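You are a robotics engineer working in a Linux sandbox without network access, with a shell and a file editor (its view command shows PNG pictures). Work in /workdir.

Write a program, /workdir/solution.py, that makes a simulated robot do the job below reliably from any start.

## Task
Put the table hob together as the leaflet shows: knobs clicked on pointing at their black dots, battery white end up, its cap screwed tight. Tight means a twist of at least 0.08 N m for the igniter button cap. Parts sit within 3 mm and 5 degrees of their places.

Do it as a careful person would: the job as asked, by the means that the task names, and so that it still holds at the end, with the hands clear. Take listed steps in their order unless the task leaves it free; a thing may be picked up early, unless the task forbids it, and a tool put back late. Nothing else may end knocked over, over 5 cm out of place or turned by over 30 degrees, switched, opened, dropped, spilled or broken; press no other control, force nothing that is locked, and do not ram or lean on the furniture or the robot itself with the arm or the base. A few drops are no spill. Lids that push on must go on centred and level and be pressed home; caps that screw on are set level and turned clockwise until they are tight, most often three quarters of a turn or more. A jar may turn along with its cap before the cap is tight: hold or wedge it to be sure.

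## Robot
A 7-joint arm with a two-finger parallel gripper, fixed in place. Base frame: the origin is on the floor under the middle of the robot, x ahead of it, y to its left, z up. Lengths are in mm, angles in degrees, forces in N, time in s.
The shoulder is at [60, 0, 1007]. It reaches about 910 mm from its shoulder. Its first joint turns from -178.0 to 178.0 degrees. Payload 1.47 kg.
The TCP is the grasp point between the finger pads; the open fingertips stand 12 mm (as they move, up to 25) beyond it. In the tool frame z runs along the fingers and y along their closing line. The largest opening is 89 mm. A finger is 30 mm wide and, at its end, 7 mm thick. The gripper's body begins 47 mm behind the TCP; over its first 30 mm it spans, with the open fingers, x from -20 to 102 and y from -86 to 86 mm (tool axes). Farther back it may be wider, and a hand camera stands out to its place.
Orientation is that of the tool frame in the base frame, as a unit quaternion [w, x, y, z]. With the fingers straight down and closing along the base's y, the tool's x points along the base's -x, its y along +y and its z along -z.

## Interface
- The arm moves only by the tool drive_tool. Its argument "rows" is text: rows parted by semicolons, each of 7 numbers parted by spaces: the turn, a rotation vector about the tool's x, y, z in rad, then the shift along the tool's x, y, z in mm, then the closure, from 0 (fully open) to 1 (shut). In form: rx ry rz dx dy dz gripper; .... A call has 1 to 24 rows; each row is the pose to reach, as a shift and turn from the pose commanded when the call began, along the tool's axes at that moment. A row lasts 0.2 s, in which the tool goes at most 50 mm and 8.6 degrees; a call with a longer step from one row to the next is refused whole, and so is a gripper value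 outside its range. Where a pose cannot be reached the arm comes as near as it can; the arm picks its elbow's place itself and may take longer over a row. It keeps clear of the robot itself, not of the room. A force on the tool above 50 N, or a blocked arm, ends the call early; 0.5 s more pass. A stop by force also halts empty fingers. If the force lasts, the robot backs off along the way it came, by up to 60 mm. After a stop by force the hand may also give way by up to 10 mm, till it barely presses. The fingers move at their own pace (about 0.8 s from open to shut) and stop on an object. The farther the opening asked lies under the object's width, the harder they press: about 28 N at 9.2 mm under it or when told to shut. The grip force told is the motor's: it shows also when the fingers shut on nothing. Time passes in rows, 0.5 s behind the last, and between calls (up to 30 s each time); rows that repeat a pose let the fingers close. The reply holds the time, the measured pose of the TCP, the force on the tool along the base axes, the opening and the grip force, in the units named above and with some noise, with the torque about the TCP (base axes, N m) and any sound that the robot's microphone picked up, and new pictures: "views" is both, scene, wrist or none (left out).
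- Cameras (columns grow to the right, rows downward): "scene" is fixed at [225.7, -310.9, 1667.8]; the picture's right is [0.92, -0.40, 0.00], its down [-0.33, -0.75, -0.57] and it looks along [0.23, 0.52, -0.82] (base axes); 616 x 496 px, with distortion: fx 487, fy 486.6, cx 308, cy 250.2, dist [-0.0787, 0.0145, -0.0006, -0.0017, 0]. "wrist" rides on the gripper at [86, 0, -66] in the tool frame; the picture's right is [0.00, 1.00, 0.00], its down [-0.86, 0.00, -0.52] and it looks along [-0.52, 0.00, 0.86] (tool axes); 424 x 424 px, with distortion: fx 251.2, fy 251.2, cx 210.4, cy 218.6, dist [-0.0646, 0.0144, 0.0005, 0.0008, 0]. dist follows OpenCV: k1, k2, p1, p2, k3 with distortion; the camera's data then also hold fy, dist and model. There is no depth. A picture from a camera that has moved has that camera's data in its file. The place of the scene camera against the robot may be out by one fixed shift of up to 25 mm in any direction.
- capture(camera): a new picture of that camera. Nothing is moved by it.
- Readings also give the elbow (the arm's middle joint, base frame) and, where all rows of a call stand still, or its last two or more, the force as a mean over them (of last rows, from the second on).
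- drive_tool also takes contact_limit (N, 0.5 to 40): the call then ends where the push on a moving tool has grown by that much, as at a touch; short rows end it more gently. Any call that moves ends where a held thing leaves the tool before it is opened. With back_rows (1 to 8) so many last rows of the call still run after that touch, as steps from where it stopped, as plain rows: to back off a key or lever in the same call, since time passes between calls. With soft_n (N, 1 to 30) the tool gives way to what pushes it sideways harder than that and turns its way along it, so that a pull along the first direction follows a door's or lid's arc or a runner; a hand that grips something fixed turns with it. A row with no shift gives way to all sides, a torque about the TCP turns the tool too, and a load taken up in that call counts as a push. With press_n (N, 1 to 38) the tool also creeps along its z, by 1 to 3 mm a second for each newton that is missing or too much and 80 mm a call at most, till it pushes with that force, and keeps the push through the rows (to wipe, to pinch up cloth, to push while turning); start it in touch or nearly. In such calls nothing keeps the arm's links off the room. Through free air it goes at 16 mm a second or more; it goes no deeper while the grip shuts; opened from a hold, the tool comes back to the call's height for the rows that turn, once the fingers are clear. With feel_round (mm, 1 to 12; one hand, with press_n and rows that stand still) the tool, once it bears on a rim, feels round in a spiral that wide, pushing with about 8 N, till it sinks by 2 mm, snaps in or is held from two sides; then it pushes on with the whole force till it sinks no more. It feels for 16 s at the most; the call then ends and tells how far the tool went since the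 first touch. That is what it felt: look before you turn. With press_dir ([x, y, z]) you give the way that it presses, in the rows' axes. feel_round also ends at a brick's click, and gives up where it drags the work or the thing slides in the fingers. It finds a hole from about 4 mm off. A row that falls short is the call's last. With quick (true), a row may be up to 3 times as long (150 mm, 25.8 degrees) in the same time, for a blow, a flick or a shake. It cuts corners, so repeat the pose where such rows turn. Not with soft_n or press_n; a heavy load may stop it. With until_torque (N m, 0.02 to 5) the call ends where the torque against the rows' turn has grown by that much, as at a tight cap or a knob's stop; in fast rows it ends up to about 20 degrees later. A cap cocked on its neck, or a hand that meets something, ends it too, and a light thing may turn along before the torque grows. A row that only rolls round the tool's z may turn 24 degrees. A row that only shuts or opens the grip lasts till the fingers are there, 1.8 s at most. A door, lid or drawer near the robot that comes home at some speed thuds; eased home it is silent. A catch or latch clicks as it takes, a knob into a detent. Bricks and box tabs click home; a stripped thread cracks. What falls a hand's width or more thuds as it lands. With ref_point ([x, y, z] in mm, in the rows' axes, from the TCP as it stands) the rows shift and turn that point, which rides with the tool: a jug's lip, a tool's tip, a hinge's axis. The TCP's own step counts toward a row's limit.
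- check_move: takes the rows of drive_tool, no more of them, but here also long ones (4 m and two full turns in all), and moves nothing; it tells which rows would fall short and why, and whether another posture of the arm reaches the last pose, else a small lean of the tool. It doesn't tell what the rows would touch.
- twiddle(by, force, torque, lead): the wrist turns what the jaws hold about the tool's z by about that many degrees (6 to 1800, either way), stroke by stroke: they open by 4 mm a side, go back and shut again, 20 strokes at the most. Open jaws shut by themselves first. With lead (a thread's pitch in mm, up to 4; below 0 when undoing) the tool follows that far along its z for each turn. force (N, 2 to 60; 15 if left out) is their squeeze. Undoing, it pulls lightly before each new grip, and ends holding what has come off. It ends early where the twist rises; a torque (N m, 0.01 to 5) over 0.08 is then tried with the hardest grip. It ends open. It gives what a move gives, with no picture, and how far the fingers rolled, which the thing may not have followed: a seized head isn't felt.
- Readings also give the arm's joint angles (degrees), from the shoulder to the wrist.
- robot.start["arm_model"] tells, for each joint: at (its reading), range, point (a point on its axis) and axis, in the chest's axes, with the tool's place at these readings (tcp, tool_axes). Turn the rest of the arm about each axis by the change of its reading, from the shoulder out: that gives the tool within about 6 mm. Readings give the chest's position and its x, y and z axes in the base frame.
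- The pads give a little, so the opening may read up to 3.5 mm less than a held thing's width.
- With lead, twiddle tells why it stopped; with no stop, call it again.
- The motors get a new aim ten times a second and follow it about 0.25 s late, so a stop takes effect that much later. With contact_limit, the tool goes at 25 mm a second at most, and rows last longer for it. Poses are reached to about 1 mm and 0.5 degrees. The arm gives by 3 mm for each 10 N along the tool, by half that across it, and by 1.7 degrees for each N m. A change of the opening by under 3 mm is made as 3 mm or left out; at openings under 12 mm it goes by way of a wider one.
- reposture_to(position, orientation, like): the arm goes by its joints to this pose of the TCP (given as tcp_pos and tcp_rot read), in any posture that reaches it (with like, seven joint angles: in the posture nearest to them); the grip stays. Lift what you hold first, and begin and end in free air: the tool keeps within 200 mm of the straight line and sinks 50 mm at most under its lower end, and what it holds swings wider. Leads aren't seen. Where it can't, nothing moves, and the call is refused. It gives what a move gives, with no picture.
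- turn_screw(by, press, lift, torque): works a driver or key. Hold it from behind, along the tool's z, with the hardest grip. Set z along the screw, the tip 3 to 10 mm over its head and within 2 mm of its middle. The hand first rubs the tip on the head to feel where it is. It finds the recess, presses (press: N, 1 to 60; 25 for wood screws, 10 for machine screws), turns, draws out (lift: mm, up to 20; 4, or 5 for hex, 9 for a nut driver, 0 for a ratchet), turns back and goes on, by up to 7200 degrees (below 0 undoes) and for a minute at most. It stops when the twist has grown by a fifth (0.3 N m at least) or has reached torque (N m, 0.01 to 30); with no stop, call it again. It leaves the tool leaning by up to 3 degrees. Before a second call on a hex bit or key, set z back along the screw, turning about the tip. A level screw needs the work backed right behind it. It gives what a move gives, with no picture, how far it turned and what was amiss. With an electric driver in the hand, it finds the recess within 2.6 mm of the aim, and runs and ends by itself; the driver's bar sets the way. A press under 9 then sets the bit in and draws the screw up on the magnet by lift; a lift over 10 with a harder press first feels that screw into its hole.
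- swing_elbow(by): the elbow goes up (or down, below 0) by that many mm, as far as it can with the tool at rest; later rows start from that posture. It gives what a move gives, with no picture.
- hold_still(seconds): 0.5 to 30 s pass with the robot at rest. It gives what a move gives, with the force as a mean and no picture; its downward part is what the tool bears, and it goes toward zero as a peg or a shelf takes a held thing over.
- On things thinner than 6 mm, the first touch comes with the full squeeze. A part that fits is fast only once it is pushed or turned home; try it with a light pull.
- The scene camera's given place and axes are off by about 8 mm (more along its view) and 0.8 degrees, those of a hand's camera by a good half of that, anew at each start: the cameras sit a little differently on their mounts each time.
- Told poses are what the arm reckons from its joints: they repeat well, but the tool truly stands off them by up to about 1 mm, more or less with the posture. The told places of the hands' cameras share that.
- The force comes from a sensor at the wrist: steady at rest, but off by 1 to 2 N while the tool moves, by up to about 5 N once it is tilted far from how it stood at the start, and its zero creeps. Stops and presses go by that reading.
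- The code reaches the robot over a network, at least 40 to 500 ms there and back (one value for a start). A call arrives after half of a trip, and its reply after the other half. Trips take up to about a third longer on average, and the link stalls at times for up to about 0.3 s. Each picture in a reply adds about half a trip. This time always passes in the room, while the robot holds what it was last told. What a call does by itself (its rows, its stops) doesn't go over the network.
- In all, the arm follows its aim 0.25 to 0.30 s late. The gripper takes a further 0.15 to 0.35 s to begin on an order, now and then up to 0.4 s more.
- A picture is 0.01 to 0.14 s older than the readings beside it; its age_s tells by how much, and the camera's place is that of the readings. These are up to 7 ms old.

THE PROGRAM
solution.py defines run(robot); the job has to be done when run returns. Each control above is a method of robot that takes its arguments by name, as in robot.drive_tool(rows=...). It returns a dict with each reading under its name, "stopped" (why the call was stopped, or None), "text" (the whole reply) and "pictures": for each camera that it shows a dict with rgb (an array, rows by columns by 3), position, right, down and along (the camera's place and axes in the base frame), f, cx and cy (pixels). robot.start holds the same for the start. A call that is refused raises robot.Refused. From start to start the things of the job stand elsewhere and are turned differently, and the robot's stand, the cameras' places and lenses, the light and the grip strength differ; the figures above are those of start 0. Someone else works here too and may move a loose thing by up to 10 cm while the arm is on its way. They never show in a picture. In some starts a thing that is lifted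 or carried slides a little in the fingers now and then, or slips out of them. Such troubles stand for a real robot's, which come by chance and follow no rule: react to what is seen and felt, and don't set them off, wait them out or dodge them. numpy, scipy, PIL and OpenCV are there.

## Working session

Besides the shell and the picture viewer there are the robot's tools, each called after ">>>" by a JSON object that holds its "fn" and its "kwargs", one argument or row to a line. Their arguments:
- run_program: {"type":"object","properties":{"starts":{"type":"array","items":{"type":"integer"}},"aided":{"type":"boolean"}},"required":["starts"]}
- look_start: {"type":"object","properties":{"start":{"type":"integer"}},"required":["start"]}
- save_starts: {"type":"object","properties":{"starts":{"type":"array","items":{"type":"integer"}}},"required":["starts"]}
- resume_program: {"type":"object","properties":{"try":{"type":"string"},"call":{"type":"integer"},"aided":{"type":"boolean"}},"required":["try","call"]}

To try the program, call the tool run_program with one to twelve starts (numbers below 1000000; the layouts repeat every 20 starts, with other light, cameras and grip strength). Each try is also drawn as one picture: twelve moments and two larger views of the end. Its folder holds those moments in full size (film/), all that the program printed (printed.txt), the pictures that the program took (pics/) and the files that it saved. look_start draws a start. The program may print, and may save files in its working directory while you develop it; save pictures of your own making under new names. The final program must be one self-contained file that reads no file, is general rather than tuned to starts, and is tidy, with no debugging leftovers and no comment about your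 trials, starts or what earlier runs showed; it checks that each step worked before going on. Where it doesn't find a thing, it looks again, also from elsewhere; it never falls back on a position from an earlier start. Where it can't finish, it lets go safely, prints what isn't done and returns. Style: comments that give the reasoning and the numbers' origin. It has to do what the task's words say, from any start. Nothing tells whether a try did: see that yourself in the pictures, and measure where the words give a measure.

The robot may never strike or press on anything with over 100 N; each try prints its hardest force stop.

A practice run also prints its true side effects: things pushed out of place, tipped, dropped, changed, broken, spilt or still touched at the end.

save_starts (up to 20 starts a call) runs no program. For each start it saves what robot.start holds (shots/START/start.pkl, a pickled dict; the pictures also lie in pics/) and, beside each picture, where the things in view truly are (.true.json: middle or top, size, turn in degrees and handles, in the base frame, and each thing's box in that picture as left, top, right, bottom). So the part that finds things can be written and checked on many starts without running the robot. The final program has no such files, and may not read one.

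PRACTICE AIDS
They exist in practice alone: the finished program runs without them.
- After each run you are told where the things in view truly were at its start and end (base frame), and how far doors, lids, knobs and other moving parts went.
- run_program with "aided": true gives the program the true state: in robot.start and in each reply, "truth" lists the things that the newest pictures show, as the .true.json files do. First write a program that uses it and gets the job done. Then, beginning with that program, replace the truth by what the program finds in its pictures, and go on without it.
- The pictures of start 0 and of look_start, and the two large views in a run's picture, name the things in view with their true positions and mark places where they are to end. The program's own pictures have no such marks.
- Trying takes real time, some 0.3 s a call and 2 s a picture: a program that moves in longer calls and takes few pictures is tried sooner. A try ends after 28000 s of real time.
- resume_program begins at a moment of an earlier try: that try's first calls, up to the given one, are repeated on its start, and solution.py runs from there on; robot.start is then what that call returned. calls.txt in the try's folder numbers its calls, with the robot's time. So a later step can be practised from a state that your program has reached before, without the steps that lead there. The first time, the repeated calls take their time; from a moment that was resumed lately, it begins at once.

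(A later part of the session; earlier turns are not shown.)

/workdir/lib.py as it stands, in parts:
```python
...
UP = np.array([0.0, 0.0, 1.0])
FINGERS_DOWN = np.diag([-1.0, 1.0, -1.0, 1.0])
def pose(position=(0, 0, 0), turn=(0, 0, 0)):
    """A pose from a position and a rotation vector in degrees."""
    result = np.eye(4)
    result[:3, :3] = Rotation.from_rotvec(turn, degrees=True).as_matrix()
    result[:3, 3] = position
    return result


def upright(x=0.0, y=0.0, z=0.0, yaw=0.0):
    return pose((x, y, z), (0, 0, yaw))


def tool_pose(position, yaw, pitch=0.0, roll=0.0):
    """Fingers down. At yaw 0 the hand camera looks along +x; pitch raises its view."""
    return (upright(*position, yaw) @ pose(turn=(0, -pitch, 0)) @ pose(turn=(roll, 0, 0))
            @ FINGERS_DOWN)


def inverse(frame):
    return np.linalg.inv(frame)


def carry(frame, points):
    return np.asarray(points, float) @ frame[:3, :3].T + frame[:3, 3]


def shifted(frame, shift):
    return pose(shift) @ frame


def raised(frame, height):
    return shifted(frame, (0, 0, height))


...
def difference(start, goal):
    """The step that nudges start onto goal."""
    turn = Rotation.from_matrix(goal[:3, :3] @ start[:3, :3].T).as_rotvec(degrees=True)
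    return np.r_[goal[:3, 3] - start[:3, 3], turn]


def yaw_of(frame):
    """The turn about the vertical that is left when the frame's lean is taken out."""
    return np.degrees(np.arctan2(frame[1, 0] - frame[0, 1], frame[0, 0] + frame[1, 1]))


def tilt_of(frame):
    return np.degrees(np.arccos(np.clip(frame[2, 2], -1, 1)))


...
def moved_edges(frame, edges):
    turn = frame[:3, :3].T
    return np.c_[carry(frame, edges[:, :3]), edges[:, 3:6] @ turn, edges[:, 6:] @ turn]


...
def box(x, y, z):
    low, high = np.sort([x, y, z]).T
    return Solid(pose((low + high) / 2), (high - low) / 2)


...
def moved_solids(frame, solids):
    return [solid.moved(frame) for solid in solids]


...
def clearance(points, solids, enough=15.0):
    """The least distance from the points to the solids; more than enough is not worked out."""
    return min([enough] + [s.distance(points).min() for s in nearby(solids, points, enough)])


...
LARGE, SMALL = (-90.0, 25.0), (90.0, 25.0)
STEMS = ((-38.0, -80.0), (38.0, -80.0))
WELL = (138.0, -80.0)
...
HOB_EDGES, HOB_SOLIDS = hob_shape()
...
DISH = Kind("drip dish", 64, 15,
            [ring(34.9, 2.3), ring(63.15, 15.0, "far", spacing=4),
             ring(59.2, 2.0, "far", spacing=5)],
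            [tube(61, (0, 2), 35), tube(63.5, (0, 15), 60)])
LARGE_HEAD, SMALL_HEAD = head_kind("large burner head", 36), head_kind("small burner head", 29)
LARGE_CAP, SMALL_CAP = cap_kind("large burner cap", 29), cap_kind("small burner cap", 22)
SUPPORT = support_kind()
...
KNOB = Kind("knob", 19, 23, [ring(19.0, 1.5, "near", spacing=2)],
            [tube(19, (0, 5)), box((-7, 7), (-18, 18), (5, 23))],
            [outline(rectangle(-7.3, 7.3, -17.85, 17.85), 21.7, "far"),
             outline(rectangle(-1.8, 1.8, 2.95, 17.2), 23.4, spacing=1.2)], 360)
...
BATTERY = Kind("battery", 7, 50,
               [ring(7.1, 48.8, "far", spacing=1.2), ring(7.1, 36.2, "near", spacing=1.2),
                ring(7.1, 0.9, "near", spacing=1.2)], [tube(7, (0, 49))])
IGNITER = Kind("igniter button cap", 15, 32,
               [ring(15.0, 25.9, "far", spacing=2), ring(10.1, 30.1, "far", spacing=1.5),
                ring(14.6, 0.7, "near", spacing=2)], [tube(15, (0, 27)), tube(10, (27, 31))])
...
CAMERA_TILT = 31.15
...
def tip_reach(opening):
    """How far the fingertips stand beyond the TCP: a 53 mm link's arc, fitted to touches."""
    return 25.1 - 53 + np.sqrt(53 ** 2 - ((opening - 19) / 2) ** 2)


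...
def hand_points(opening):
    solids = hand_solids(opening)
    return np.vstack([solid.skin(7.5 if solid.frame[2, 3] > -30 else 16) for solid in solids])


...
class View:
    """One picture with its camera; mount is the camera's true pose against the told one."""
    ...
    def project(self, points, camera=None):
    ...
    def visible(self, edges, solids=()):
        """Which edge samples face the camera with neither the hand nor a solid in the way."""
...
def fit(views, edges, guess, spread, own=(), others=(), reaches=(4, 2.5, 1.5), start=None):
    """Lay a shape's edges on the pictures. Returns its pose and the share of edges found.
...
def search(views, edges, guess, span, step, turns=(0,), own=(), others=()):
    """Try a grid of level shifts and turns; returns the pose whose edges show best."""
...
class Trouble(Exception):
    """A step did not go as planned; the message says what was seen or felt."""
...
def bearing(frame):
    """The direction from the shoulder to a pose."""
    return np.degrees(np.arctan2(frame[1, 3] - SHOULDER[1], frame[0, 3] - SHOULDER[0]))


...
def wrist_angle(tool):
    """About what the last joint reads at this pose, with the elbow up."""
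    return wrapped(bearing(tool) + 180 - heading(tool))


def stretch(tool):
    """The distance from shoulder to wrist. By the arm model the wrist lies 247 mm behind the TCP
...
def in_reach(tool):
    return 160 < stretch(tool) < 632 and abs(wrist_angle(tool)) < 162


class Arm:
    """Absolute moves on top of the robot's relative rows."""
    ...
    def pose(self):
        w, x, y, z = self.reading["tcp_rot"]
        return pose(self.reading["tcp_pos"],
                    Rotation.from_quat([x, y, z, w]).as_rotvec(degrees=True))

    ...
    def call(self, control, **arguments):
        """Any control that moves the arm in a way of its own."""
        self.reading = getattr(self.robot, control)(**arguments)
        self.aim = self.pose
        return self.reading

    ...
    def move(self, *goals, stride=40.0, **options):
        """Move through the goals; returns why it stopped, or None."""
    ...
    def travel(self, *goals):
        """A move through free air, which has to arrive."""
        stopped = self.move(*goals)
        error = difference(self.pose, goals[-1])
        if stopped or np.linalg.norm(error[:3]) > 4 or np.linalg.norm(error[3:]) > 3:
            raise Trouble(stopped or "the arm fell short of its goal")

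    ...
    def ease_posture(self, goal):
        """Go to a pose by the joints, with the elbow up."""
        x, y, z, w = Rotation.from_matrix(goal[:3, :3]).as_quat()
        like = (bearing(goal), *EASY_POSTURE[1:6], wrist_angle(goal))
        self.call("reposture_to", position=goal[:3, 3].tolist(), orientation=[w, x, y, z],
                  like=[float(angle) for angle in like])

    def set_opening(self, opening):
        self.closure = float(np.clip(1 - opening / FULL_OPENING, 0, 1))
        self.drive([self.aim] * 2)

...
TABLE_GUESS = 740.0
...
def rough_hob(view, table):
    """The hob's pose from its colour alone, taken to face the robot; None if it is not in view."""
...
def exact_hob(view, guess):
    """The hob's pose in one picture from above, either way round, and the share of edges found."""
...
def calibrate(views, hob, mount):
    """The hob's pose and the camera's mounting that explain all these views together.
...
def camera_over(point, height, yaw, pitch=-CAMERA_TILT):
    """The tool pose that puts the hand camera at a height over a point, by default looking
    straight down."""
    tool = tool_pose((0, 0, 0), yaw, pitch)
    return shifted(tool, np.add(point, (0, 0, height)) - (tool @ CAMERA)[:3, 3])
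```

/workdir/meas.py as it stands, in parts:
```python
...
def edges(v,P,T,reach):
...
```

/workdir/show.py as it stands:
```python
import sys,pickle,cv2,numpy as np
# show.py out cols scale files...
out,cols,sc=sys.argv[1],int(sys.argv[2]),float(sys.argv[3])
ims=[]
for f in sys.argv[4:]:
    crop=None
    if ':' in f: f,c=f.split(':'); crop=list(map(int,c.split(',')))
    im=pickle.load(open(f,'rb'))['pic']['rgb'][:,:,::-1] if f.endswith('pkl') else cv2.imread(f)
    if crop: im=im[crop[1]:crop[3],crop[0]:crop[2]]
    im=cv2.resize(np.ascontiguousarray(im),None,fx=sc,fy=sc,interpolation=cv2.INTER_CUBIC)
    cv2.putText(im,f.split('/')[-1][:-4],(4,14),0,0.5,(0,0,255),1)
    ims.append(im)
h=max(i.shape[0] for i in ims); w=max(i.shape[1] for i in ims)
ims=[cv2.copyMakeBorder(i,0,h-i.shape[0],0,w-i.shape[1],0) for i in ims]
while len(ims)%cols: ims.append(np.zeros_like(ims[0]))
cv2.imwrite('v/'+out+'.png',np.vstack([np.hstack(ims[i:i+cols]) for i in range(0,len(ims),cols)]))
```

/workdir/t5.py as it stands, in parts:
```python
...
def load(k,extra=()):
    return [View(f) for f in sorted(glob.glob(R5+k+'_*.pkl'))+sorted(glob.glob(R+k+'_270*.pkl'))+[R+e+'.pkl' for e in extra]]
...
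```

View /workdir/v/a.png

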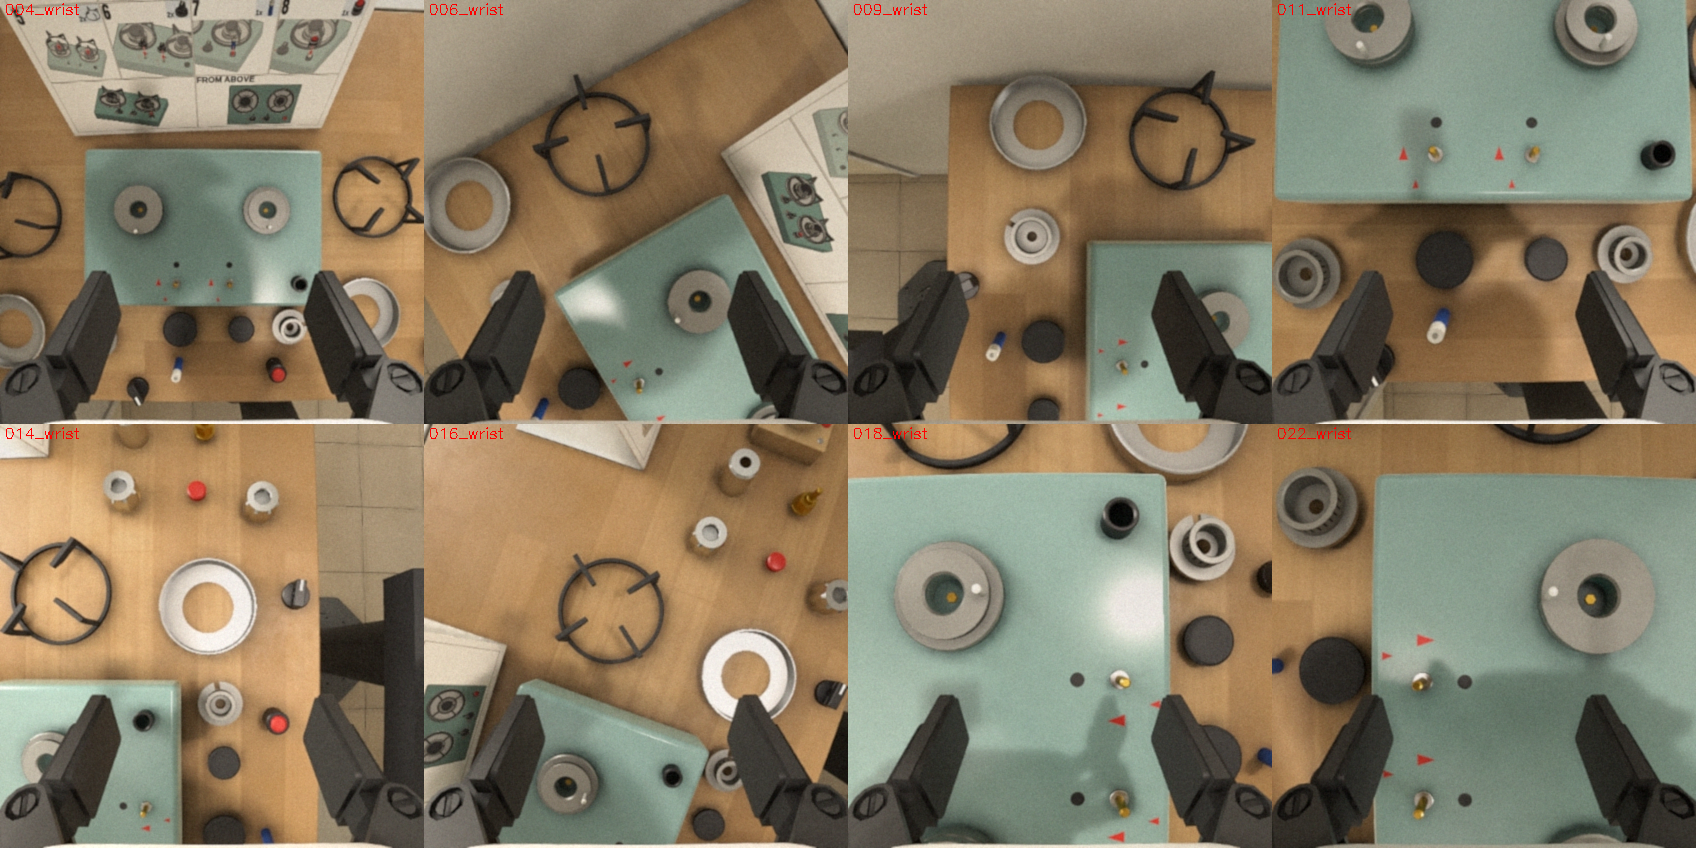

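```bash
cd /workdir; cat > src/g_plan.py <<'EOF'

# ---------------------------------------------------------------------------------------------
# Choosing how to take hold of a part
# ---------------------------------------------------------------------------------------------

class Hold:
    """Where the fingertips close on a part, in its frame.

    width: what lies between the pads. opening: how wide they come and go. yaws: the ways that the
    hand may face, None for any. leans: the pitches allowed, where an upright hand does not reach.
    """

    def __init__(self, tips, width, opening, yaws=None, leans=(0, -8, 8, -16, 16)):
        self.tips, self.width, self.opening = np.array(tips, float), width, opening
        self.yaws, self.leans = yaws or (0,), leans

    def tool(self, yaw, pitch):
        """The tool in the part's frame. A pitched finger's lower corner stays at the tips' level."""
        tips = self.tips + UP * 15 * abs(np.sin(np.radians(pitch)))
        return tool_pose(tips, yaw, pitch) @ pose((0, 0, -tip_reach(self.width)))


# Heads are taken by the crown, with the fingers at least 55 degrees away from the pin's notch.
ACROSS_NOTCH = tuple(base + turn for base in (90, 270) for turn in (0, -17, 17, -35, 35))
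HOLDS = {
    DISH: Hold((0, 61, 4), 4, 20, (0, 180)),
    LARGE_HEAD: Hold((0, 0, 14.5), 51.4, 66, ACROSS_NOTCH),
    SMALL_HEAD: Hold((0, 0, 14.5), 37.4, 52, ACROSS_NOTCH),
    LARGE_CAP: Hold((0, 0, 3.5), 58, 70),
    SMALL_CAP: Hold((0, 0, 3.5), 44, 56),
    SUPPORT: Hold((38, 38, 33), 6, 24, (45, 225), (0, -10, 10, -20, 20, -30, 30, -38, 38)),
    KNOB: Hold((0, 0, 7), 14.6, 30, (90, 270)),
    BATTERY: Hold((0, 0, 34), 14, 32),
    IGNITER: Hold((0, 0, 10), 30, 44, leans=(0,)),
}


def symmetries(kind):
    """The turns that leave a part as it was."""
    return [upright(yaw=yaw) for yaw in range(0, 360, kind.period or 15)]


def room_for(tool, points, solids):
    """How good a tool pose is: mm of room for the hand on its way down, less small charges for
    a wrist near its end or an arm near full stretch. None if it is out of reach."""
    if not (in_reach(tool) and in_reach(raised(tool, 90))):
        return None
    placed = carry(tool, points)
    room = clearance(np.vstack([placed, placed[placed[:, 2] < tool[2, 3] + 10] + 20 * UP]), solids, 10)
    return room - 3 * (wrist_angle(tool) / 160) ** 4 - max(0, stretch(tool) - 590) / 15


def plan_hold(kind, source, seat, around_source, around_seat):
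    """The best way to carry a part: (merit, tool at its source, tool at its seat, part at seat)."""
    hold, plans = HOLDS[kind], []
    points = hand_points(hold.opening)
    for pitch in hold.leans:
        for yaw in hold.yaws:
            grip, ends = hold.tool(yaw, pitch), []
            for place, solids in ((source, around_source), (seat, around_seat)):
                rated = [(room_for(place @ turn @ grip, points, solids), place @ turn)
                         for turn in symmetries(kind)]
                ends.append(max((entry for entry in rated if entry[0] is not None),
                                key=lambda entry: entry[0], default=None))
            if all(ends):
                rooms = [room for room, _ in ends]
                merit = min(rooms) + 0.1 * max(rooms) - abs(pitch) / 8
                plans.append((merit, ends[0][1], grip, ends[1][1]))
        # Leaning further costs more than it could still gain.
        if plans and max(plan[0] for plan in plans) > 10 - abs(pitch) / 8 - 1:
            break
    if not plans:
        raise Trouble("it is out of reach")
    return max(plans, key=lambda plan: plan[0])

EOF
cat > t11.py <<'EOF'
exec(open('lib.py').read()); exec(open('src/g_plan.py').read())
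import json,time
NAMES={'drip dish':DISH,'large burner head':LARGE_HEAD,'small burner head':SMALL_HEAD,'large burner cap':LARGE_CAP,'small burner cap':SMALL_CAP,'pan support':SUPPORT,'hob knob':KNOB,'battery':BATTERY,'igniter button cap':IGNITER}
import glob
for s in range(20):
    things={}
    for f in glob.glob(f'shots/{s}/pics/*.true.json'):
        d=json.load(open(f))
        for t in (d if isinstance(d,list) else d['things']): things[(t['name'],tuple(t['centre']))]=t
    things=list(things.values())
    hob=[t for t in things if t['name']=='table hob'][0]; H=upright(*hob['centre'][:2],740,hob['yaw'])
    parts=[(NAMES[t['name']],upright(*t['centre'][:2],740,t['yaw'])) for t in things if t['name'] in NAMES]
    room=moved_solids(H,HOB_SOLIDS+[box((-600,-392),(-900,900),(-100,900))])
    seats={DISH:[(*LARGE,62.5),(*SMALL,62.5)],LARGE_HEAD:[(*LARGE,66)],SMALL_HEAD:[(*SMALL,66)],LARGE_CAP:[(*LARGE,85)],SMALL_CAP:[(*SMALL,85)],SUPPORT:[(*LARGE,62.5),(*SMALL,62.5)],KNOB:[(*STEMS[0],65),(*STEMS[1],65)],BATTERY:[(*WELL,40)],IGNITER:[(*WELL,65)]}
    out=[]; t0=time.time()
    for kind in seats:
        mine=sorted([p for p in parts if p[0] is kind and p[1][2,3]==740],key=lambda p:(inverse(H)@p[1])[0,3])
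        for p,seat in zip(mine,seats[kind]):
            others=[x for q in parts if q is not p for x in moved_solids(q[1],q[0].solids)]+room
            try:
                m,src,grip,dst=plan_hold(kind,p[1],H@upright(*seat),others,others)
                out.append(f"{kind.name[:5]}:{m:.0f}/{tilt_of(grip@FINGERS_DOWN):.0f}")
                p[1][:]=dst
            except Trouble as e: out.append(kind.name+' X')
    print(s,len(parts),' '.join(out),round(time.time()-t0,1))
EOF
python t11.py
```

```text
Traceback (most recent call last):
  File "/workdir/t11.py", line 11, in <module>
    hob=[t for t in things if t['name']=='table hob'][0]; H=upright(*hob['centre'][:2],740,hob['yaw'])
        ~~~~~~~~~~~~~~~~~~~~~~~~~~~~~~~~~~~~~~~~~~~~~^^^
IndexError: list index out of range
```

```bash
cd /workdir; python - <<'EOF'
import json,glob
for s in range(20):
    n=[]
    for f in sorted(glob.glob(f'shots/{s}/pics/*.true.json')):
        d=json.load(open(f)); d=d if isinstance(d,list) else d['things']
        n.append((len(d),any(t['name']=='table hob' for t in d)))
    print(s,n,end='; ')
print(d[0])
EOF
```

```text
0 [(12, False), (12, False)]; 1 [(14, True), (14, True)]; 2 [(13, True), (13, True)]; 3 [(13, True), (13, True)]; 4 [(16, True), (16, True)]; 5 [(13, True), (13, True)]; 6 [(13, True), (13, True)]; 7 [(12, False), (12, False)]; 8 [(12, False), (12, False)]; 9 [(15, False), (15, False)]; 10 [(16, True), (16, True)]; 11 [(13, True), (13, True)]; 12 [(13, True), (13, True)]; 13 [(16, True), (16, True)]; 14 [(12, False), (12, False)]; 15 [(14, True), (14, True)]; 16 [(12, False), (12, False)]; 17 [(13, True), (13, True)]; 18 [(14, True), (14, True)]; 19 [(12, False), (12, False)]; {'name': 'drip dish', 'centre': [522.0, 405.0, 747.0], 'size': [128.0, 128.0, 15.0],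 'yaw': 73.0, 'tilt': 0, 'foot_top_z': [740.0, 755.0], 'box': [356, 177, 426, 237]}
```

```bash
cd /workdir; sed -i "s/    hob=\[t for t in things if t\['name'\]=='table hob'\]\[0\];/    hob=([t for t in things if t['name']=='table hob']+[{0:dict(centre=(605,200),yaw=-90),16:dict(centre=(569,-357),yaw=-135)}.get(s)])[0]\n    if hob is None: continue\n    pass;/" t11.py; python t11.py
```

```text
0 12 drip :4/0 drip :4/0 large:8/0 small:7/8 large:10/0 small:10/0 pan s:9/10 pan s:11/0 knob:8/0 knob:11/0 batte:7/0 ignit:11/0 2.0
1 12 drip :4/0 drip :4/0 large:8/0 small:7/0 large:10/0 small:10/0 pan s:11/0 pan s:11/0 knob:10/0 knob:8/0 batte:7/0 ignit:11/0 2.2
2 12 drip :4/0 drip :4/0 large:8/0 small:7/0 large:10/0 small:10/0 pan s:11/0 pan s:9/10 knob:9/0 knob:10/8 batte:7/0 ignit:11/0 1.8
3 12 drip :4/0 drip :4/0 large:8/0 small:7/0 large:10/0 small:10/0 pan s:11/0 pan s:11/0 knob:11/0 knob:9/0 batte:7/0 ignit:11/0 1.9
4 12 drip :4/0 drip :4/0 large:8/0 small:7/0 large:10/0 small:10/0 pan s:11/0 pan s:11/0 knob:6/16 knob:11/0 batte:6/8 ignit:11/0 1.9
5 12 drip :4/0 drip :4/0 large:8/0 small:7/0 large:10/0 small:10/0 pan s:11/0 pan s:11/0 knob:9/0 knob:9/0 batte:7/0 ignit:11/0 1.9
6 12 drip :4/0 drip :4/0 large:8/0 small:7/0 large:10/0 small:10/0 pan s:11/0 pan s:11/0 knob:11/0 knob:11/0 batte:7/0 igniter button cap X 1.8
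10 12 drip :4/0 drip :4/0 large:8/0 small:7/0 large:10/0 small:10/0 pan s:11/0 pan s:11/0 knob:11/0 knob:10/0 batte:6/8 ignit:11/0 1.9
11 12 drip :4/0 drip :4/0 large:8/0 small:7/0 large:10/0 small:10/0 pan s:11/0 pan s:11/0 knob:11/0 knob:9/0 batte:7/0 ignit:11/0 2.1
12 12 drip :4/0 drip :4/0 large:8/0 small:7/0 large:10/0 small:10/0 pan s:11/0 pan s:10/10 knob:11/0 knob:10/0 batte:7/0 ignit:11/0 1.9
13 12 drip :4/0 drip :4/0 large:8/0 small:7/8 large:10/0 small:10/0 pan s:11/0 pan s:11/0 knob:11/0 knob:11/0 batte:7/0 ignit:11/0 2.0
15 12 drip :4/0 drip :4/0 large:8/0 small:7/0 large:10/0 small:10/0 pan s:10/0 pan s:11/0 knob:11/0 knob:11/0 batte:7/0 ignit:11/0 2.1
16 12 drip :4/0 drip :4/0 large:8/0 small:7/0 large:10/0 small:10/0 pan s:7/30 pan s:11/0 knob:11/0 knob:11/0 batte:7/0 ignit:11/0 1.9
17 12 drip :4/0 drip :4/0 large:8/0 small:7/0 large:9/8 small:10/0 pan s:11/0 pan s:11/0 knob:11/0 knob:11/0 batte:7/0 ignit:11/0 2.1
18 12 drip :4/0 drip :4/0 large:8/0 small:7/0 large:10/8 small:10/0 pan s:10/0 pan s:11/0 knob:11/0 knob:10/0 batte:7/0 ignit:11/0 1.9
```

```bash
cd /workdir; sed -i 's/IGNITER: Hold((0, 0, 10), 30, 44, leans=(0,)),/IGNITER: Hold((0, 0, 10), 30, 44),/' src/g_plan.py
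cat > src/x_try.py <<'EOF'

import pickle
NAMES={'drip dish':DISH,'large burner head':LARGE_HEAD,'small burner head':SMALL_HEAD,'large burner cap':LARGE_CAP,'small burner cap':SMALL_CAP,'pan support':SUPPORT,'hob knob':KNOB,'battery':BATTERY,'igniter button cap':IGNITER}
class Part:
    def __init__(self,kind,frame): self.kind,self.pose=kind,frame
    @property
    def solids(self): return moved_solids(self.pose,self.kind.solids)

def refine(views,kind,guess,span,others=(),swing=180):
    turns=(0,)
    if kind.period:
        swing=min(swing,kind.period/2)
        turns=np.arange(-swing,swing,4)
    frame,_=search(views,kind.edges[~kind.is_mark],guess,span,1.0,(0,),kind.solids,others)
    if kind.period:
        frame,_=search(views,kind.edges[kind.is_mark],frame,1,1.0,turns,kind.solids,others)
    return fit(views,kind.edges,frame,(3,3,0,0,0,5 if kind.period else 0),kind.solids,others,(3,2,1.5))

def txt(f): return f"({f[0,3]:.1f},{f[1,3]:.1f},{f[2,3]:.1f} yaw {yaw_of(f):.1f} tilt {tilt_of(f):.1f})"
class Job:
    def __init__(self,robot):
        self.robot=robot; self.arm=Arm(robot); self.n=0
    def look(self,tag=''):
        arm=self.arm
        p=self.robot.capture(camera='wrist')['pictures']['wrist']; self.n+=1
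        pickle.dump(dict(pic=p,w=arm.opening,mount=arm.mount),open(f'{self.n:03d}_{tag}.pkl','wb'))
        return View(p,arm.mount,arm.opening)
    def go(self,*goals):
        arm=self.arm; arm.travel(*goals)
        if abs(arm.reading['joint angles'][2])>25:
            j=arm.reading['joint angles']; aim=arm.aim
            arm.call('swing_elbow',by=300); print('   swing',j,arm.reading['joint angles'],difference(aim,arm.pose).round(1))
    def survey(self):
        arm=self.arm
        hob=rough_hob(View(self.robot.start['pictures']['scene'],np.eye(4)),TABLE_GUESS)
        def station(x,y,h,yaw,pitch=-25):
            t=camera_over(carry(hob,(x,y,0)),h,yaw_of(hob)+90+yaw,pitch)
            for _ in range(30):
                if stretch(t)<625: break
                b=np.radians(bearing(t)); t=shifted(t,(-10*np.cos(b),-10*np.sin(b),0))
            return t
        t=station(0,10,420,180,-CAMERA_TILT)
        arm.travel(t)
        if abs(arm.reading['joint angles'][2])>30: arm.ease_posture(t)
        views=[self.look('survey')]
        hob,share=exact_hob(views[0],hob)
        for s in [(-180,0,340,250),(-190,-170,340,270),(30,-190,300,270),(20,-30,230,270),(0,-100,260,180),(-20,-30,230,90),(-30,-190,300,90),(190,-170,340,90),(220,0,340,100)]:
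            self.go(station(*s)); views.append(self.look('survey'))
        self.hob,arm.mount,share=calibrate(views,hob,arm.mount)
        print('HOB',txt(self.hob),difference(np.eye(4),arm.mount).round(2),round(share,2))
        self.room=moved_solids(self.hob,HOB_SOLIDS+[box((-600,-392),(-900,900),(-100,900))])
    def around(self,part): return self.room+[s for p in self.parts if p is not part for s in p.solids]
    def rel(self,f): return txt(inverse(self.hob)@f)
    def high(self,tool): 
        t=raised(tool,self.hob[2,3]+215-tool[2,3])
        for _ in range(30):
            if stretch(t)<630: break
            b=np.radians(bearing(t)); t=shifted(t,(-5*np.cos(b),-5*np.sin(b),0))
        return t
    def over(self,tool):
        arm=self.arm; a=self.high(arm.aim); b=self.high(tool)
        hub=carry(self.hob,(0,-60,0))
        def inward(t):
            l=inverse(self.hob)@t
            return self.hob@shifted(l,(max(0,-230-l[0,3]),0,0))
        self.go(a,inward(a),inward(b),b)
    def in_hand(self,view,part,held,others):
        kind=part.kind
        guess=view.tool@held
        frame,share=fit([view],kind.edges,guess,(1.5,1.5,1.0,1.5,1.5,2 if kind.period else 0),kind.solids,others,(6,4,2.5,1.5))
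        new=inverse(view.tool)@frame
        print('   in hand',difference(guess,frame).round(1),round(share,2))
        return new
    def take(self,part,seat):
        arm,kind=self.arm,part.kind; hold=HOLDS[kind]; others=self.around(part)
        merit,src,grip,dst=plan_hold(kind,part.pose,seat,others,others)
        print(kind.name,'merit',round(merit,1),'pitch',round(tilt_of(grip@FINGERS_DOWN)),'at',self.rel(part.pose))
        arm.closure=0
        self.over(src@grip); views=[self.look('high')]
        arm.travel(raised(src@grip,kind.height-hold.tips[2]+25)); views.append(self.look('low'))
        src,share=refine(views,kind,src,5,others,10); print('   refined',self.rel(src),round(share,2),'truth',txt(part.pose),txt(src))
        arm.set_opening(hold.opening)
        arm.travel(raised(src@grip,kind.height-hold.tips[2]+8))
        st=arm.move(src@grip,stride=5,contact_limit=5)
        if st: print('   STOP',st)
        arm.set_opening(0); print('   width',arm.opening,arm.reading['finger_force'],arm.reading['ft_force'])
        held=inverse(arm.pose)@src
        arm.travel(raised(arm.aim,40)); v=self.look('lifted'); print('   force',arm.reading['ft_force'],arm.opening)
        held=self.in_hand(v,part,held,others)
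        return held,dst
    def align(self,part,held,dst,hover):
        arm=self.arm; others=self.around(part)
        self.over(dst@inverse(held))
        for h in hover:
            arm.travel(raised(dst@inverse(held),h)); v=self.look('hover')
            held=self.in_hand(v,part,held,others)
            hides=[s for p in self.parts if p is not part for s in p.solids]+moved_solids(v.tool@held,part.kind.solids)
            hob,share=fit([v],HOB_EDGES,self.hob,(1,1,0,0,0,0.05),HOB_SOLIDS,hides,(3,2,1.5))
            print('   hob local',difference(self.hob,hob).round(2),round(share,2))
            local=hob@inverse(self.hob)@dst
        arm.travel(raised(local@inverse(held),hover[-1]))
        return held,local
    def down(self,held,seat,limit=3,extra=4):
        arm=self.arm
        st=arm.move(raised(seat@inverse(held),-extra),stride=2.5,contact_limit=limit)
        print('   down',bool(st),self.rel(arm.pose@held),arm.reading['ft_force'],arm.reading['wrist_torque'],sound(arm.reading))
    def leave(self,part,seat):
        arm=self.arm
        arm.set_opening(HOLDS[part.kind].opening)
        arm.travel(raised(arm.aim,50)); arm.set_opening(88.8); v=self.look('after')
        others=self.around(part); kind=part.kind
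        f,share=fit([v],kind.edges,seat,(2,2,3,2,2,3 if kind.period else 0),kind.solids,others)
        print('   after',self.rel(f),round(share,2)); part.pose=seat
def sound(r):
    return {k:v for k,v in r.items() if 'sound' in k or 'hear' in k}
def run(robot):
    job=Job(robot); job.survey(); H=job.hob; arm=job.arm
    job.parts=[Part(NAMES[t['name']],upright(*t['centre'][:2],H[2,3],t['yaw'])) for t in robot.start['truth'] if t['name'] in NAMES]
    seats={DISH:[(*LARGE,62.5),(*SMALL,62.5)],LARGE_HEAD:[(*LARGE,66)],SMALL_HEAD:[(*SMALL,66)],LARGE_CAP:[(*LARGE,85)],SMALL_CAP:[(*SMALL,85)],SUPPORT:[(*LARGE,62.5),(*SMALL,62.5)],KNOB:[(*STEMS[0],65),(*STEMS[1],65)],BATTERY:[(*WELL,40)],IGNITER:[(*WELL,65)]}
    hovers={DISH:(30,17),LARGE_HEAD:(30,17),SMALL_HEAD:(30,17),LARGE_CAP:(25,12),SMALL_CAP:(25,12),SUPPORT:(40,20),KNOB:(30,18),BATTERY:(55,40),IGNITER:(50,35)}
    for kind in seats:
        mine=sorted([p for p in job.parts if p.kind is kind],key=lambda p:(inverse(H)@p.pose)[0,3])
        for p,s in zip(mine,seats[kind]):
            held,dst=job.take(p,H@upright(*s))
            held,local=job.align(p,held,dst,hovers[kind])
            job.down(held,local,extra=15 if kind is BATTERY else 6)
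            if kind is KNOB:
                for lim in (8,15,25):
                    job.down(held,local,lim,12); print(arm.reading['text'])
            if kind is IGNITER:
                print(arm.reading['text'])
                pickle.dump((H,arm.mount),open('state.pkl','wb'))
            job.leave(p,dst)
EOF
cat src/[a-w]_*.py > lib.py; cat lib.py src/x_try.py > solution.py
```

```text
(no output)
```

>>> {"fn": "run_program", "kwargs": {
  "starts": [4],
  "aided": true
}}

```text
start 4: the program crashed; ended at 163 s after 110 calls; force stops 0; side effects: none; picture: runs/010_start4/film.png
truly, at the start (base frame, mm): drip dish middle [402.0, 304.0, 747.0], turned 178.0 degrees; large burner head middle [374.0, 143.0, 753.0], turned -124.0 degrees; large burner cap middle [355.0, 35.0, 747.0], turned 119.0 degrees; pan support middle [587.0, 287.0, 767.0], turned -100.0 degrees; drip dish middle [426.0, -275.0, 747.0], turned -176.0 degrees; small burner head middle [384.0, -139.0, 753.0], turned -72.0 degrees; small burner cap middle [349.0, -44.0, 747.0], turned 170.0 degrees; pan support middle [600.0, -275.0, 767.0], turned 170.0 degrees; battery middle [289.0, 6.0, 765.0], turned 90.0 degrees; hob knob middle [294.0, 297.0, 752.0], turned 5.0 degrees; hob knob middle [288.0, -221.0, 752.0], turned -108.0 degrees; igniter button cap middle [305.0, -127.0, 756.0], turned -57.0 degrees; table hob middle [555.0, 0.0, 784.0], turned -90.0 degrees; leaflet middle [817.0, -10.0, 873.0], turned -88.0 degrees; tap knob middle [520.0, -425.0, 755.0], turned 180.0 degrees; red index cap middle [420.0, -430.0, 748.0], turned 180.0 degrees
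truly, at the end (base frame, mm): drip dish middle [428.0, 252.0, 747.0], turned 176.0 degrees; large burner head middle [581.0, 90.0, 820.0], turned -88.0 degrees; large burner cap middle [355.0, 35.0, 747.0], turned 119.0 degrees; pan support middle [587.0, 287.0, 767.0], turned -100.0 degrees; drip dish middle [580.0, -90.0, 809.0], turned -150.0 degrees; small burner head middle [379.0, -129.0, 753.0], turned -79.0 degrees; small burner cap middle [349.0, -44.0, 747.0], turned 170.0 degrees; pan support middle [600.0, -275.0, 767.0], turned 170.0 degrees; battery middle [289.0, 6.0, 765.0], turned 90.0 degrees; hob knob middle [294.0, 297.0, 752.0], turned 5.0 degrees; hob knob middle [288.0, -221.0, 752.0], turned -108.0 degrees; igniter button cap middle [305.0, -127.0, 756.0], turned -57.0 degrees; table hob middle [555.0, 0.0, 784.0], turned -90.0 degrees; tap knob middle [335.0, -410.0, 755.0], turned 180.0 degrees; red index cap middle [420.0, -430.0, 748.0], turned 180.0 degrees; tap knob middle [520.0, -425.0, 755.0], turned 180.0 degrees
 True (90.7,25.2,73.1 yaw -105.1 tilt 0.2) [-0.4, -1.4, 0.5] [0.06, 0.02, -0.01] {}
   after (89.4,24.4,62.6 yaw -105.0 tilt 0.2) 0.72
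large burner head merit 8.5 pitch 0 at (-143.1,-181.7,0.0 yaw -33.9 tilt 0.0)
   swing [-125.2, 26.7, 152.7, 141.5, -13.4, 63.2, 53.3] [-138.5, 24.4, 164.5, 141.8, -7.2, 62.0, 47.8] [ 0.4  0.1 -0.1 -0.   0.  -0.1]
   refined (-143.3,-181.2,0.0 yaw -34.7 tilt 0.0) 0.95 truth (374.0,143.0,739.7 yaw -124.0 tilt 0.0) (374.4,143.2,739.7 yaw -124.8 tilt 0.0)
   width 50.5 27.6 [0.0, -0.2, 0.3]
   force [-0.3, -0.6, -0.3] 50.5
   in hand [ 0.5  0.6  0.5 -1.1  0.1  0. ] 0.83
   swing [-127.4, -17.7, 131.1, 103.3, 15.9, 66.3, -18.5] [-150.4, -13.0, 157.6, 104.0, 6.9, 64.6, -12.2] [-0.2 -0.3 -0.7  0.3  0.1 -0.1]
   in hand [-0.   0.   0.   0.8 -0.2 -0. ] 0.82
   hob local [-0.52  0.05  0.    0.    0.    0.01] 0.85
   in hand [ 0.   0.   0.  -0.1  0.  -0. ] 0.82
   hob local [-0.45 -0.19  0.    0.    0.    0.01] 0.82
   down True (-89.7,25.1,68.0 yaw 0.1 tilt 0.2) [-0.5, 0.1, 0.0] [0.01, -0.04, -0.01] {}
   after (-89.7,24.9,67.1 yaw 0.0 tilt 0.7) 0.92
small burner head merit 7.3 pitch 0 at (138.9,-171.3,0.0 yaw 18.1 tilt 0.0)
   swing [-151.2, 32.4, 134.2, 139.3, -24.7, 66.7, -2.8] [-166.4, 26.3, 146.8, 140.0, -15.8, 63.6, -10.5] [-0.1 -0.3  0.3 -0.   0.2 -0.1]
   refined (139.5,-171.3,0.0 yaw 16.7 tilt 0.0) 0.92 truth (384.0,-139.0,739.7 yaw -72.0 tilt 0.0) (384.0,-139.6,739.7 yaw -73.4 tilt 0.0)
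   width 37.1 28.1 [0.1, -0.1, 0.2]
   force [-0.2, 0.1, -0.2] 37.1
   in hand [-0.3  0.4  0.3  0.4  0.7 -0. ] 0.73
Traceback (most recent call last):
  File "solution.py", line 960, in run
    held,local=job.align(p,held,dst,hovers[kind])
               ~~~~~~~~~^^^^^^^^^^^^^^^^^^^^^^^^^
  File "solution.py", line 928, in align
    self.over(dst@inverse(held))
    ~~~~~~~~~^^^^^^^^^^^^^^^^^^^
  File "solution.py", line 901, in over
    self.go(a,inward(a),inward(b),b)
    ~~~~~~~^^^^^^^^^^^^^^^^^^^^^^^^^
  File "solution.py", line 864, in go
    arm=self.arm; arm.travel(*goals)
                  ~~~~~~~~~~^^^^^^^^
  File "solution.py", line 636, in travel
    raise Trouble(stopped or "the arm fell short of its goal")
<run_path>.Trouble: stopped in row 5: the held thing left the tool; the commanded pose is now the measured one
```

```bash
cd /workdir; head -32 runs/010_start4/printed.txt; ls runs/010_start4/*.pkl | xargs -n1 basename | tr '\n' ' '
```

```text
   swing [67.8, -4.4, -58.5, 123.5, 24.3, 48.8, -75.0] [67.8, -4.4, -58.5, 123.5, 24.3, 48.8, -75.0] [-0.1 -0.1 -0.7  0.1  0.1 -0.2]
   swing [56.7, -36.2, -41.0, 145.6, 0.6, 54.0, -70.3] [18.3, -26.4, -6.9, 144.3, 25.0, 58.9, -90.4] [ 0.3  0.4  0.2 -0.  -0.1  0.2]
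   swing [5.2, -23.5, -31.0, 143.2, 11.9, 67.5, -117.5] [-12.4, -20.5, -14.8, 142.8, 18.4, 69.4, -123.4] [-0.5  0.6  0.7 -0.1  0.2 -0.2]
   swing [-92.8, -47.9, 101.3, 117.2, 25.7, 60.0, 87.0] [-121.2, -18.9, 137.5, 118.0, -13.7, 56.6, 115.9] [-0.3  0.1  0.2 -0.2 -0.  -0.1]
   swing [-112.2, 21.4, 145.5, 139.4, -32.2, 77.3, 139.8] [-128.8, 18.5, 160.4, 139.9, -27.6, 74.4, 135.4] [ 0.4 -0.6 -0.1  0.1  0.  -0.1]
   swing [-138.2, 36.4, 138.9, 141.4, -48.7, 78.0, 113.1] [-154.5, 30.3, 151.4, 142.5, -41.4, 70.8, 107.0] [ 0.4  0.5 -0.7  0.2  0.  -0. ]
   swing [-138.8, -3.3, 127.8, 117.5, -26.0, 54.0, 83.6] [-138.8, -3.4, 127.8, 117.5, -26.0, 54.0, 83.6] [-0.3 -0.2  0.2 -0.2 -0.1  0.2]
HOB (555.5,-0.4,739.7 yaw -90.1 tilt 0.0) [ 2.45  2.84 -7.    0.02  0.5  -0.27] 0.98
drip dish merit 4.5 pitch 0 at (-304.1,-153.9,0.0 yaw -91.9 tilt 0.0)
   swing [-102.4, 4.4, 137.4, 122.5, -3.4, 60.8, 8.9] [-102.5, 4.5, 137.5, 122.7, -3.4, 60.7, 8.8] [ 0.2  0.6  0.2  0.1 -0.  -0.1]
   refined (-304.9,-154.0,0.0 yaw -61.9 tilt 0.0) 0.56 truth (402.0,304.0,739.7 yaw 178.0 tilt 0.0) (401.9,304.8,739.7 yaw -152.0 tilt 0.0)
   width 0.0 23.0 [0.0, -0.1, 0.4]
   force [0.0, -0.2, -0.3] 0.0
   in hand [ 0.  -0.7 -0.1 -0.5 -0.4 -0. ] 0.17
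   swing [-126.1, -18.1, 123.0, 105.3, 17.1, 65.9, -9.3] [-138.4, -14.0, 137.7, 105.6, 10.8, 64.6, -4.8] [-0.2  0.8  0.5 -0.2  0.   0. ]
   in hand [0.  0.2 0.1 0.1 0.6 0. ] 0.14
   hob local [-0.09 -0.06  0.    0.    0.    0.03] 0.84
   in hand [ 1.   0.3 -0.2  4.3  1.1  0. ] 0.39
   hob local [-0.51 -0.39  0.    0.    0.    0.02] 0.86
   down False (-89.8,24.5,56.0 yaw -90.1 tilt 0.2) [-0.3, 0.1, 0.0] [0.0, -0.05, 0.0] {}
   after (-90.5,24.4,63.3 yaw -90.0 tilt 2.2) 0.21
drip dish merit 4.5 pitch 0 at (274.8,-129.1,0.0 yaw -85.9 tilt 0.0)
   swing [-151.8, 4.8, 108.8, 120.7, -5.4, 60.9, 0.5] [-151.8, 4.8, 108.8, 120.7, -5.4, 60.9, 0.5] [ 0.4  0.   0.3 -0.2  0.1  0.1]
   refined (274.3,-129.4,0.0 yaw -130.9 tilt 0.0) 0.91 truth (426.0,-275.0,739.7 yaw -176.0 tilt 0.0) (425.7,-274.4,739.7 yaw 139.0 tilt 0.0)
   width 5.2 26.6 [-0.7, -0.3, 1.5]
   force [0.2, 0.3, -0.7] 4.1
   in hand [ 1.2 -3.2  0.5  3.7  1.1 -0. ] 0.43
   swing [-128.8, -28.5, 102.0, 107.9, 29.9, 65.3, -22.4] [-146.9, -13.6, 127.2, 109.1, 11.1, 59.9, -9.3] [ 0.7 -1.2  0.3  0.2  0.2  0.1]
   in hand [ 0.1 -1.5 -0.5  3.   2.2  0. ] 0.23
   hob local [-0.33  0.16  0.    0.    0.   -0.01] 0.83
   in hand [-0.4  2.1 -0.  -1.4  0.2 -0. ] 0.35
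   hob local [-0.24 -0.22  0.    0.    0.   -0.01] 0.9
001_survey.pkl 002_survey.pkl 003_survey.pkl 004_survey.pkl 005_survey.pkl 006_survey.pkl 007_survey.pkl 008_survey.pkl 009_survey.pkl 010_survey.pkl 011_high.pkl 012_low.pkl 013_lifted.pkl 014_hover.pkl 015_hover.pkl 016_after.pkl 017_high.pkl 018_low.pkl 019_lifted.pkl 020_hover.pkl 021_hover.pkl 022_after.pkl 023_high.pkl 024_low.pkl 025_lifted.pkl 026_hover.pkl 027_hover.pkl 028_after.pkl 029_high.pkl 030_low.pkl 031_lifted.pkl 
```

```bash
cd /workdir; python show.py a 4 1 runs/010_start4/0{11,12,13,17,18,19,21,22}_*.pkl
```

```text
(no output)
```

View /workdir/v/a.png

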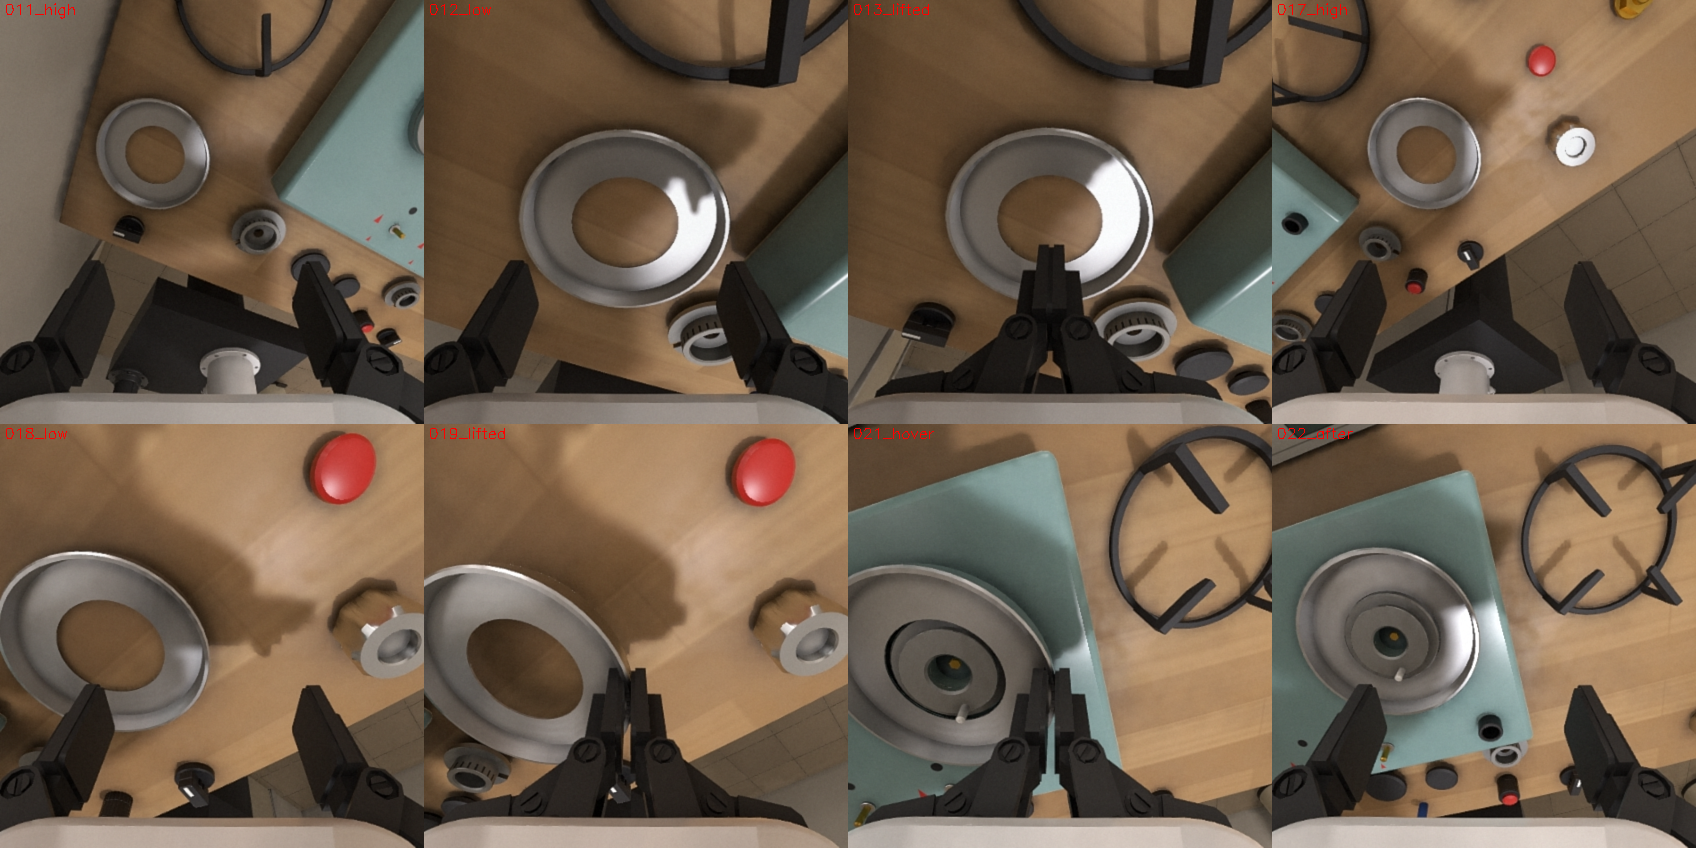

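```bash
cd /workdir; cat > dev.py <<'EOF'
exec(open('lib.py').read())
import pickle,glob,json,time,sys
def load(f,mount=None):
    d=pickle.load(open(glob.glob(f)[0],'rb')); v=View(d['pic'],d['mount'] if mount is None else mount,d['w']); v.raw=d['pic']['rgb']; return v
def txt(f): return f"({f[0,3]:.1f},{f[1,3]:.1f},{f[2,3]:.1f} yaw {yaw_of(f):.1f} tilt {tilt_of(f):.1f})"
def draw(v,items,sc=2):
    im=cv2.resize(np.ascontiguousarray(v.raw[:,:,::-1]),None,fx=sc,fy=sc,interpolation=cv2.INTER_CUBIC)
    for edges,frame,solids in items:
        e=moved_edges(frame,edges); e=e[v.visible(e,moved_solids(frame,solids))]
        for p in v.project(e[:,:3]): cv2.circle(im,tuple(int(x) for x in ((p+0.5)*sc-0.5)*16),12,(0,255,0),-1,cv2.LINE_AA,4)
    return im
def sheet(ims,cols,name='a'):
    h=max(i.shape[0] for i in ims); w=max(i.shape[1] for i in ims)
    ims=[cv2.copyMakeBorder(i,0,h-i.shape[0],0,w-i.shape[1],0) for i in ims]
    while len(ims)%cols: ims.append(np.zeros_like(ims[0]))
    cv2.imwrite('v/'+name+'.png',np.vstack([np.hstack(ims[i:i+cols]) for i in range(0,len(ims),cols)]))
EOF
cat > t12.py <<'EOF'
exec(open('dev.py').read())
ims=[]
for n in ('019','020','021'):
    v=load(f'runs/010_start4/{n}*')
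    best=None
    for roll in range(-14,15,2):
        held=inverse(HOLDS[DISH].tool(0,0)); 
        held=pose((0,0,20),(roll,0,0))@pose((0,0,-20))@held
        g=v.tool@held
        f,s=fit([v],DISH.edges,g,(3,3,3,5,5,0),DISH.solids,(),(6,4,2.5,1.5))
        if best is None or s>best[0]: best=(s,roll,f)
    s,roll,f=best; h=inverse(v.tool)@f
    print(n,s,roll,h.round(3)[:3,2],h[:3,3].round(1),(inverse(f)@v.tool@pose((0,0,24.5)))[:3,3].round(1))
    ims.append(draw(v,[(DISH.edges,f,DISH.solids)]))
sheet(ims[::2],2)
EOF
python t12.py
```

```text
019 0.8625954198473282 -12 [ 0.004 -0.159 -0.987] [ -0.5 -58.5  38.8] [-0.5 60.1  4.8]
020 0.9140625 -10 [ 0.024 -0.166 -0.986] [ -1.2 -58.4  45.5] [-0.6 61.1 11. ]
021 0.9724770642201835 -4 [ 0.032 -0.054 -0.998] [ -1.3 -60.7  38.9] [-0.8 61.3 11.2]
```

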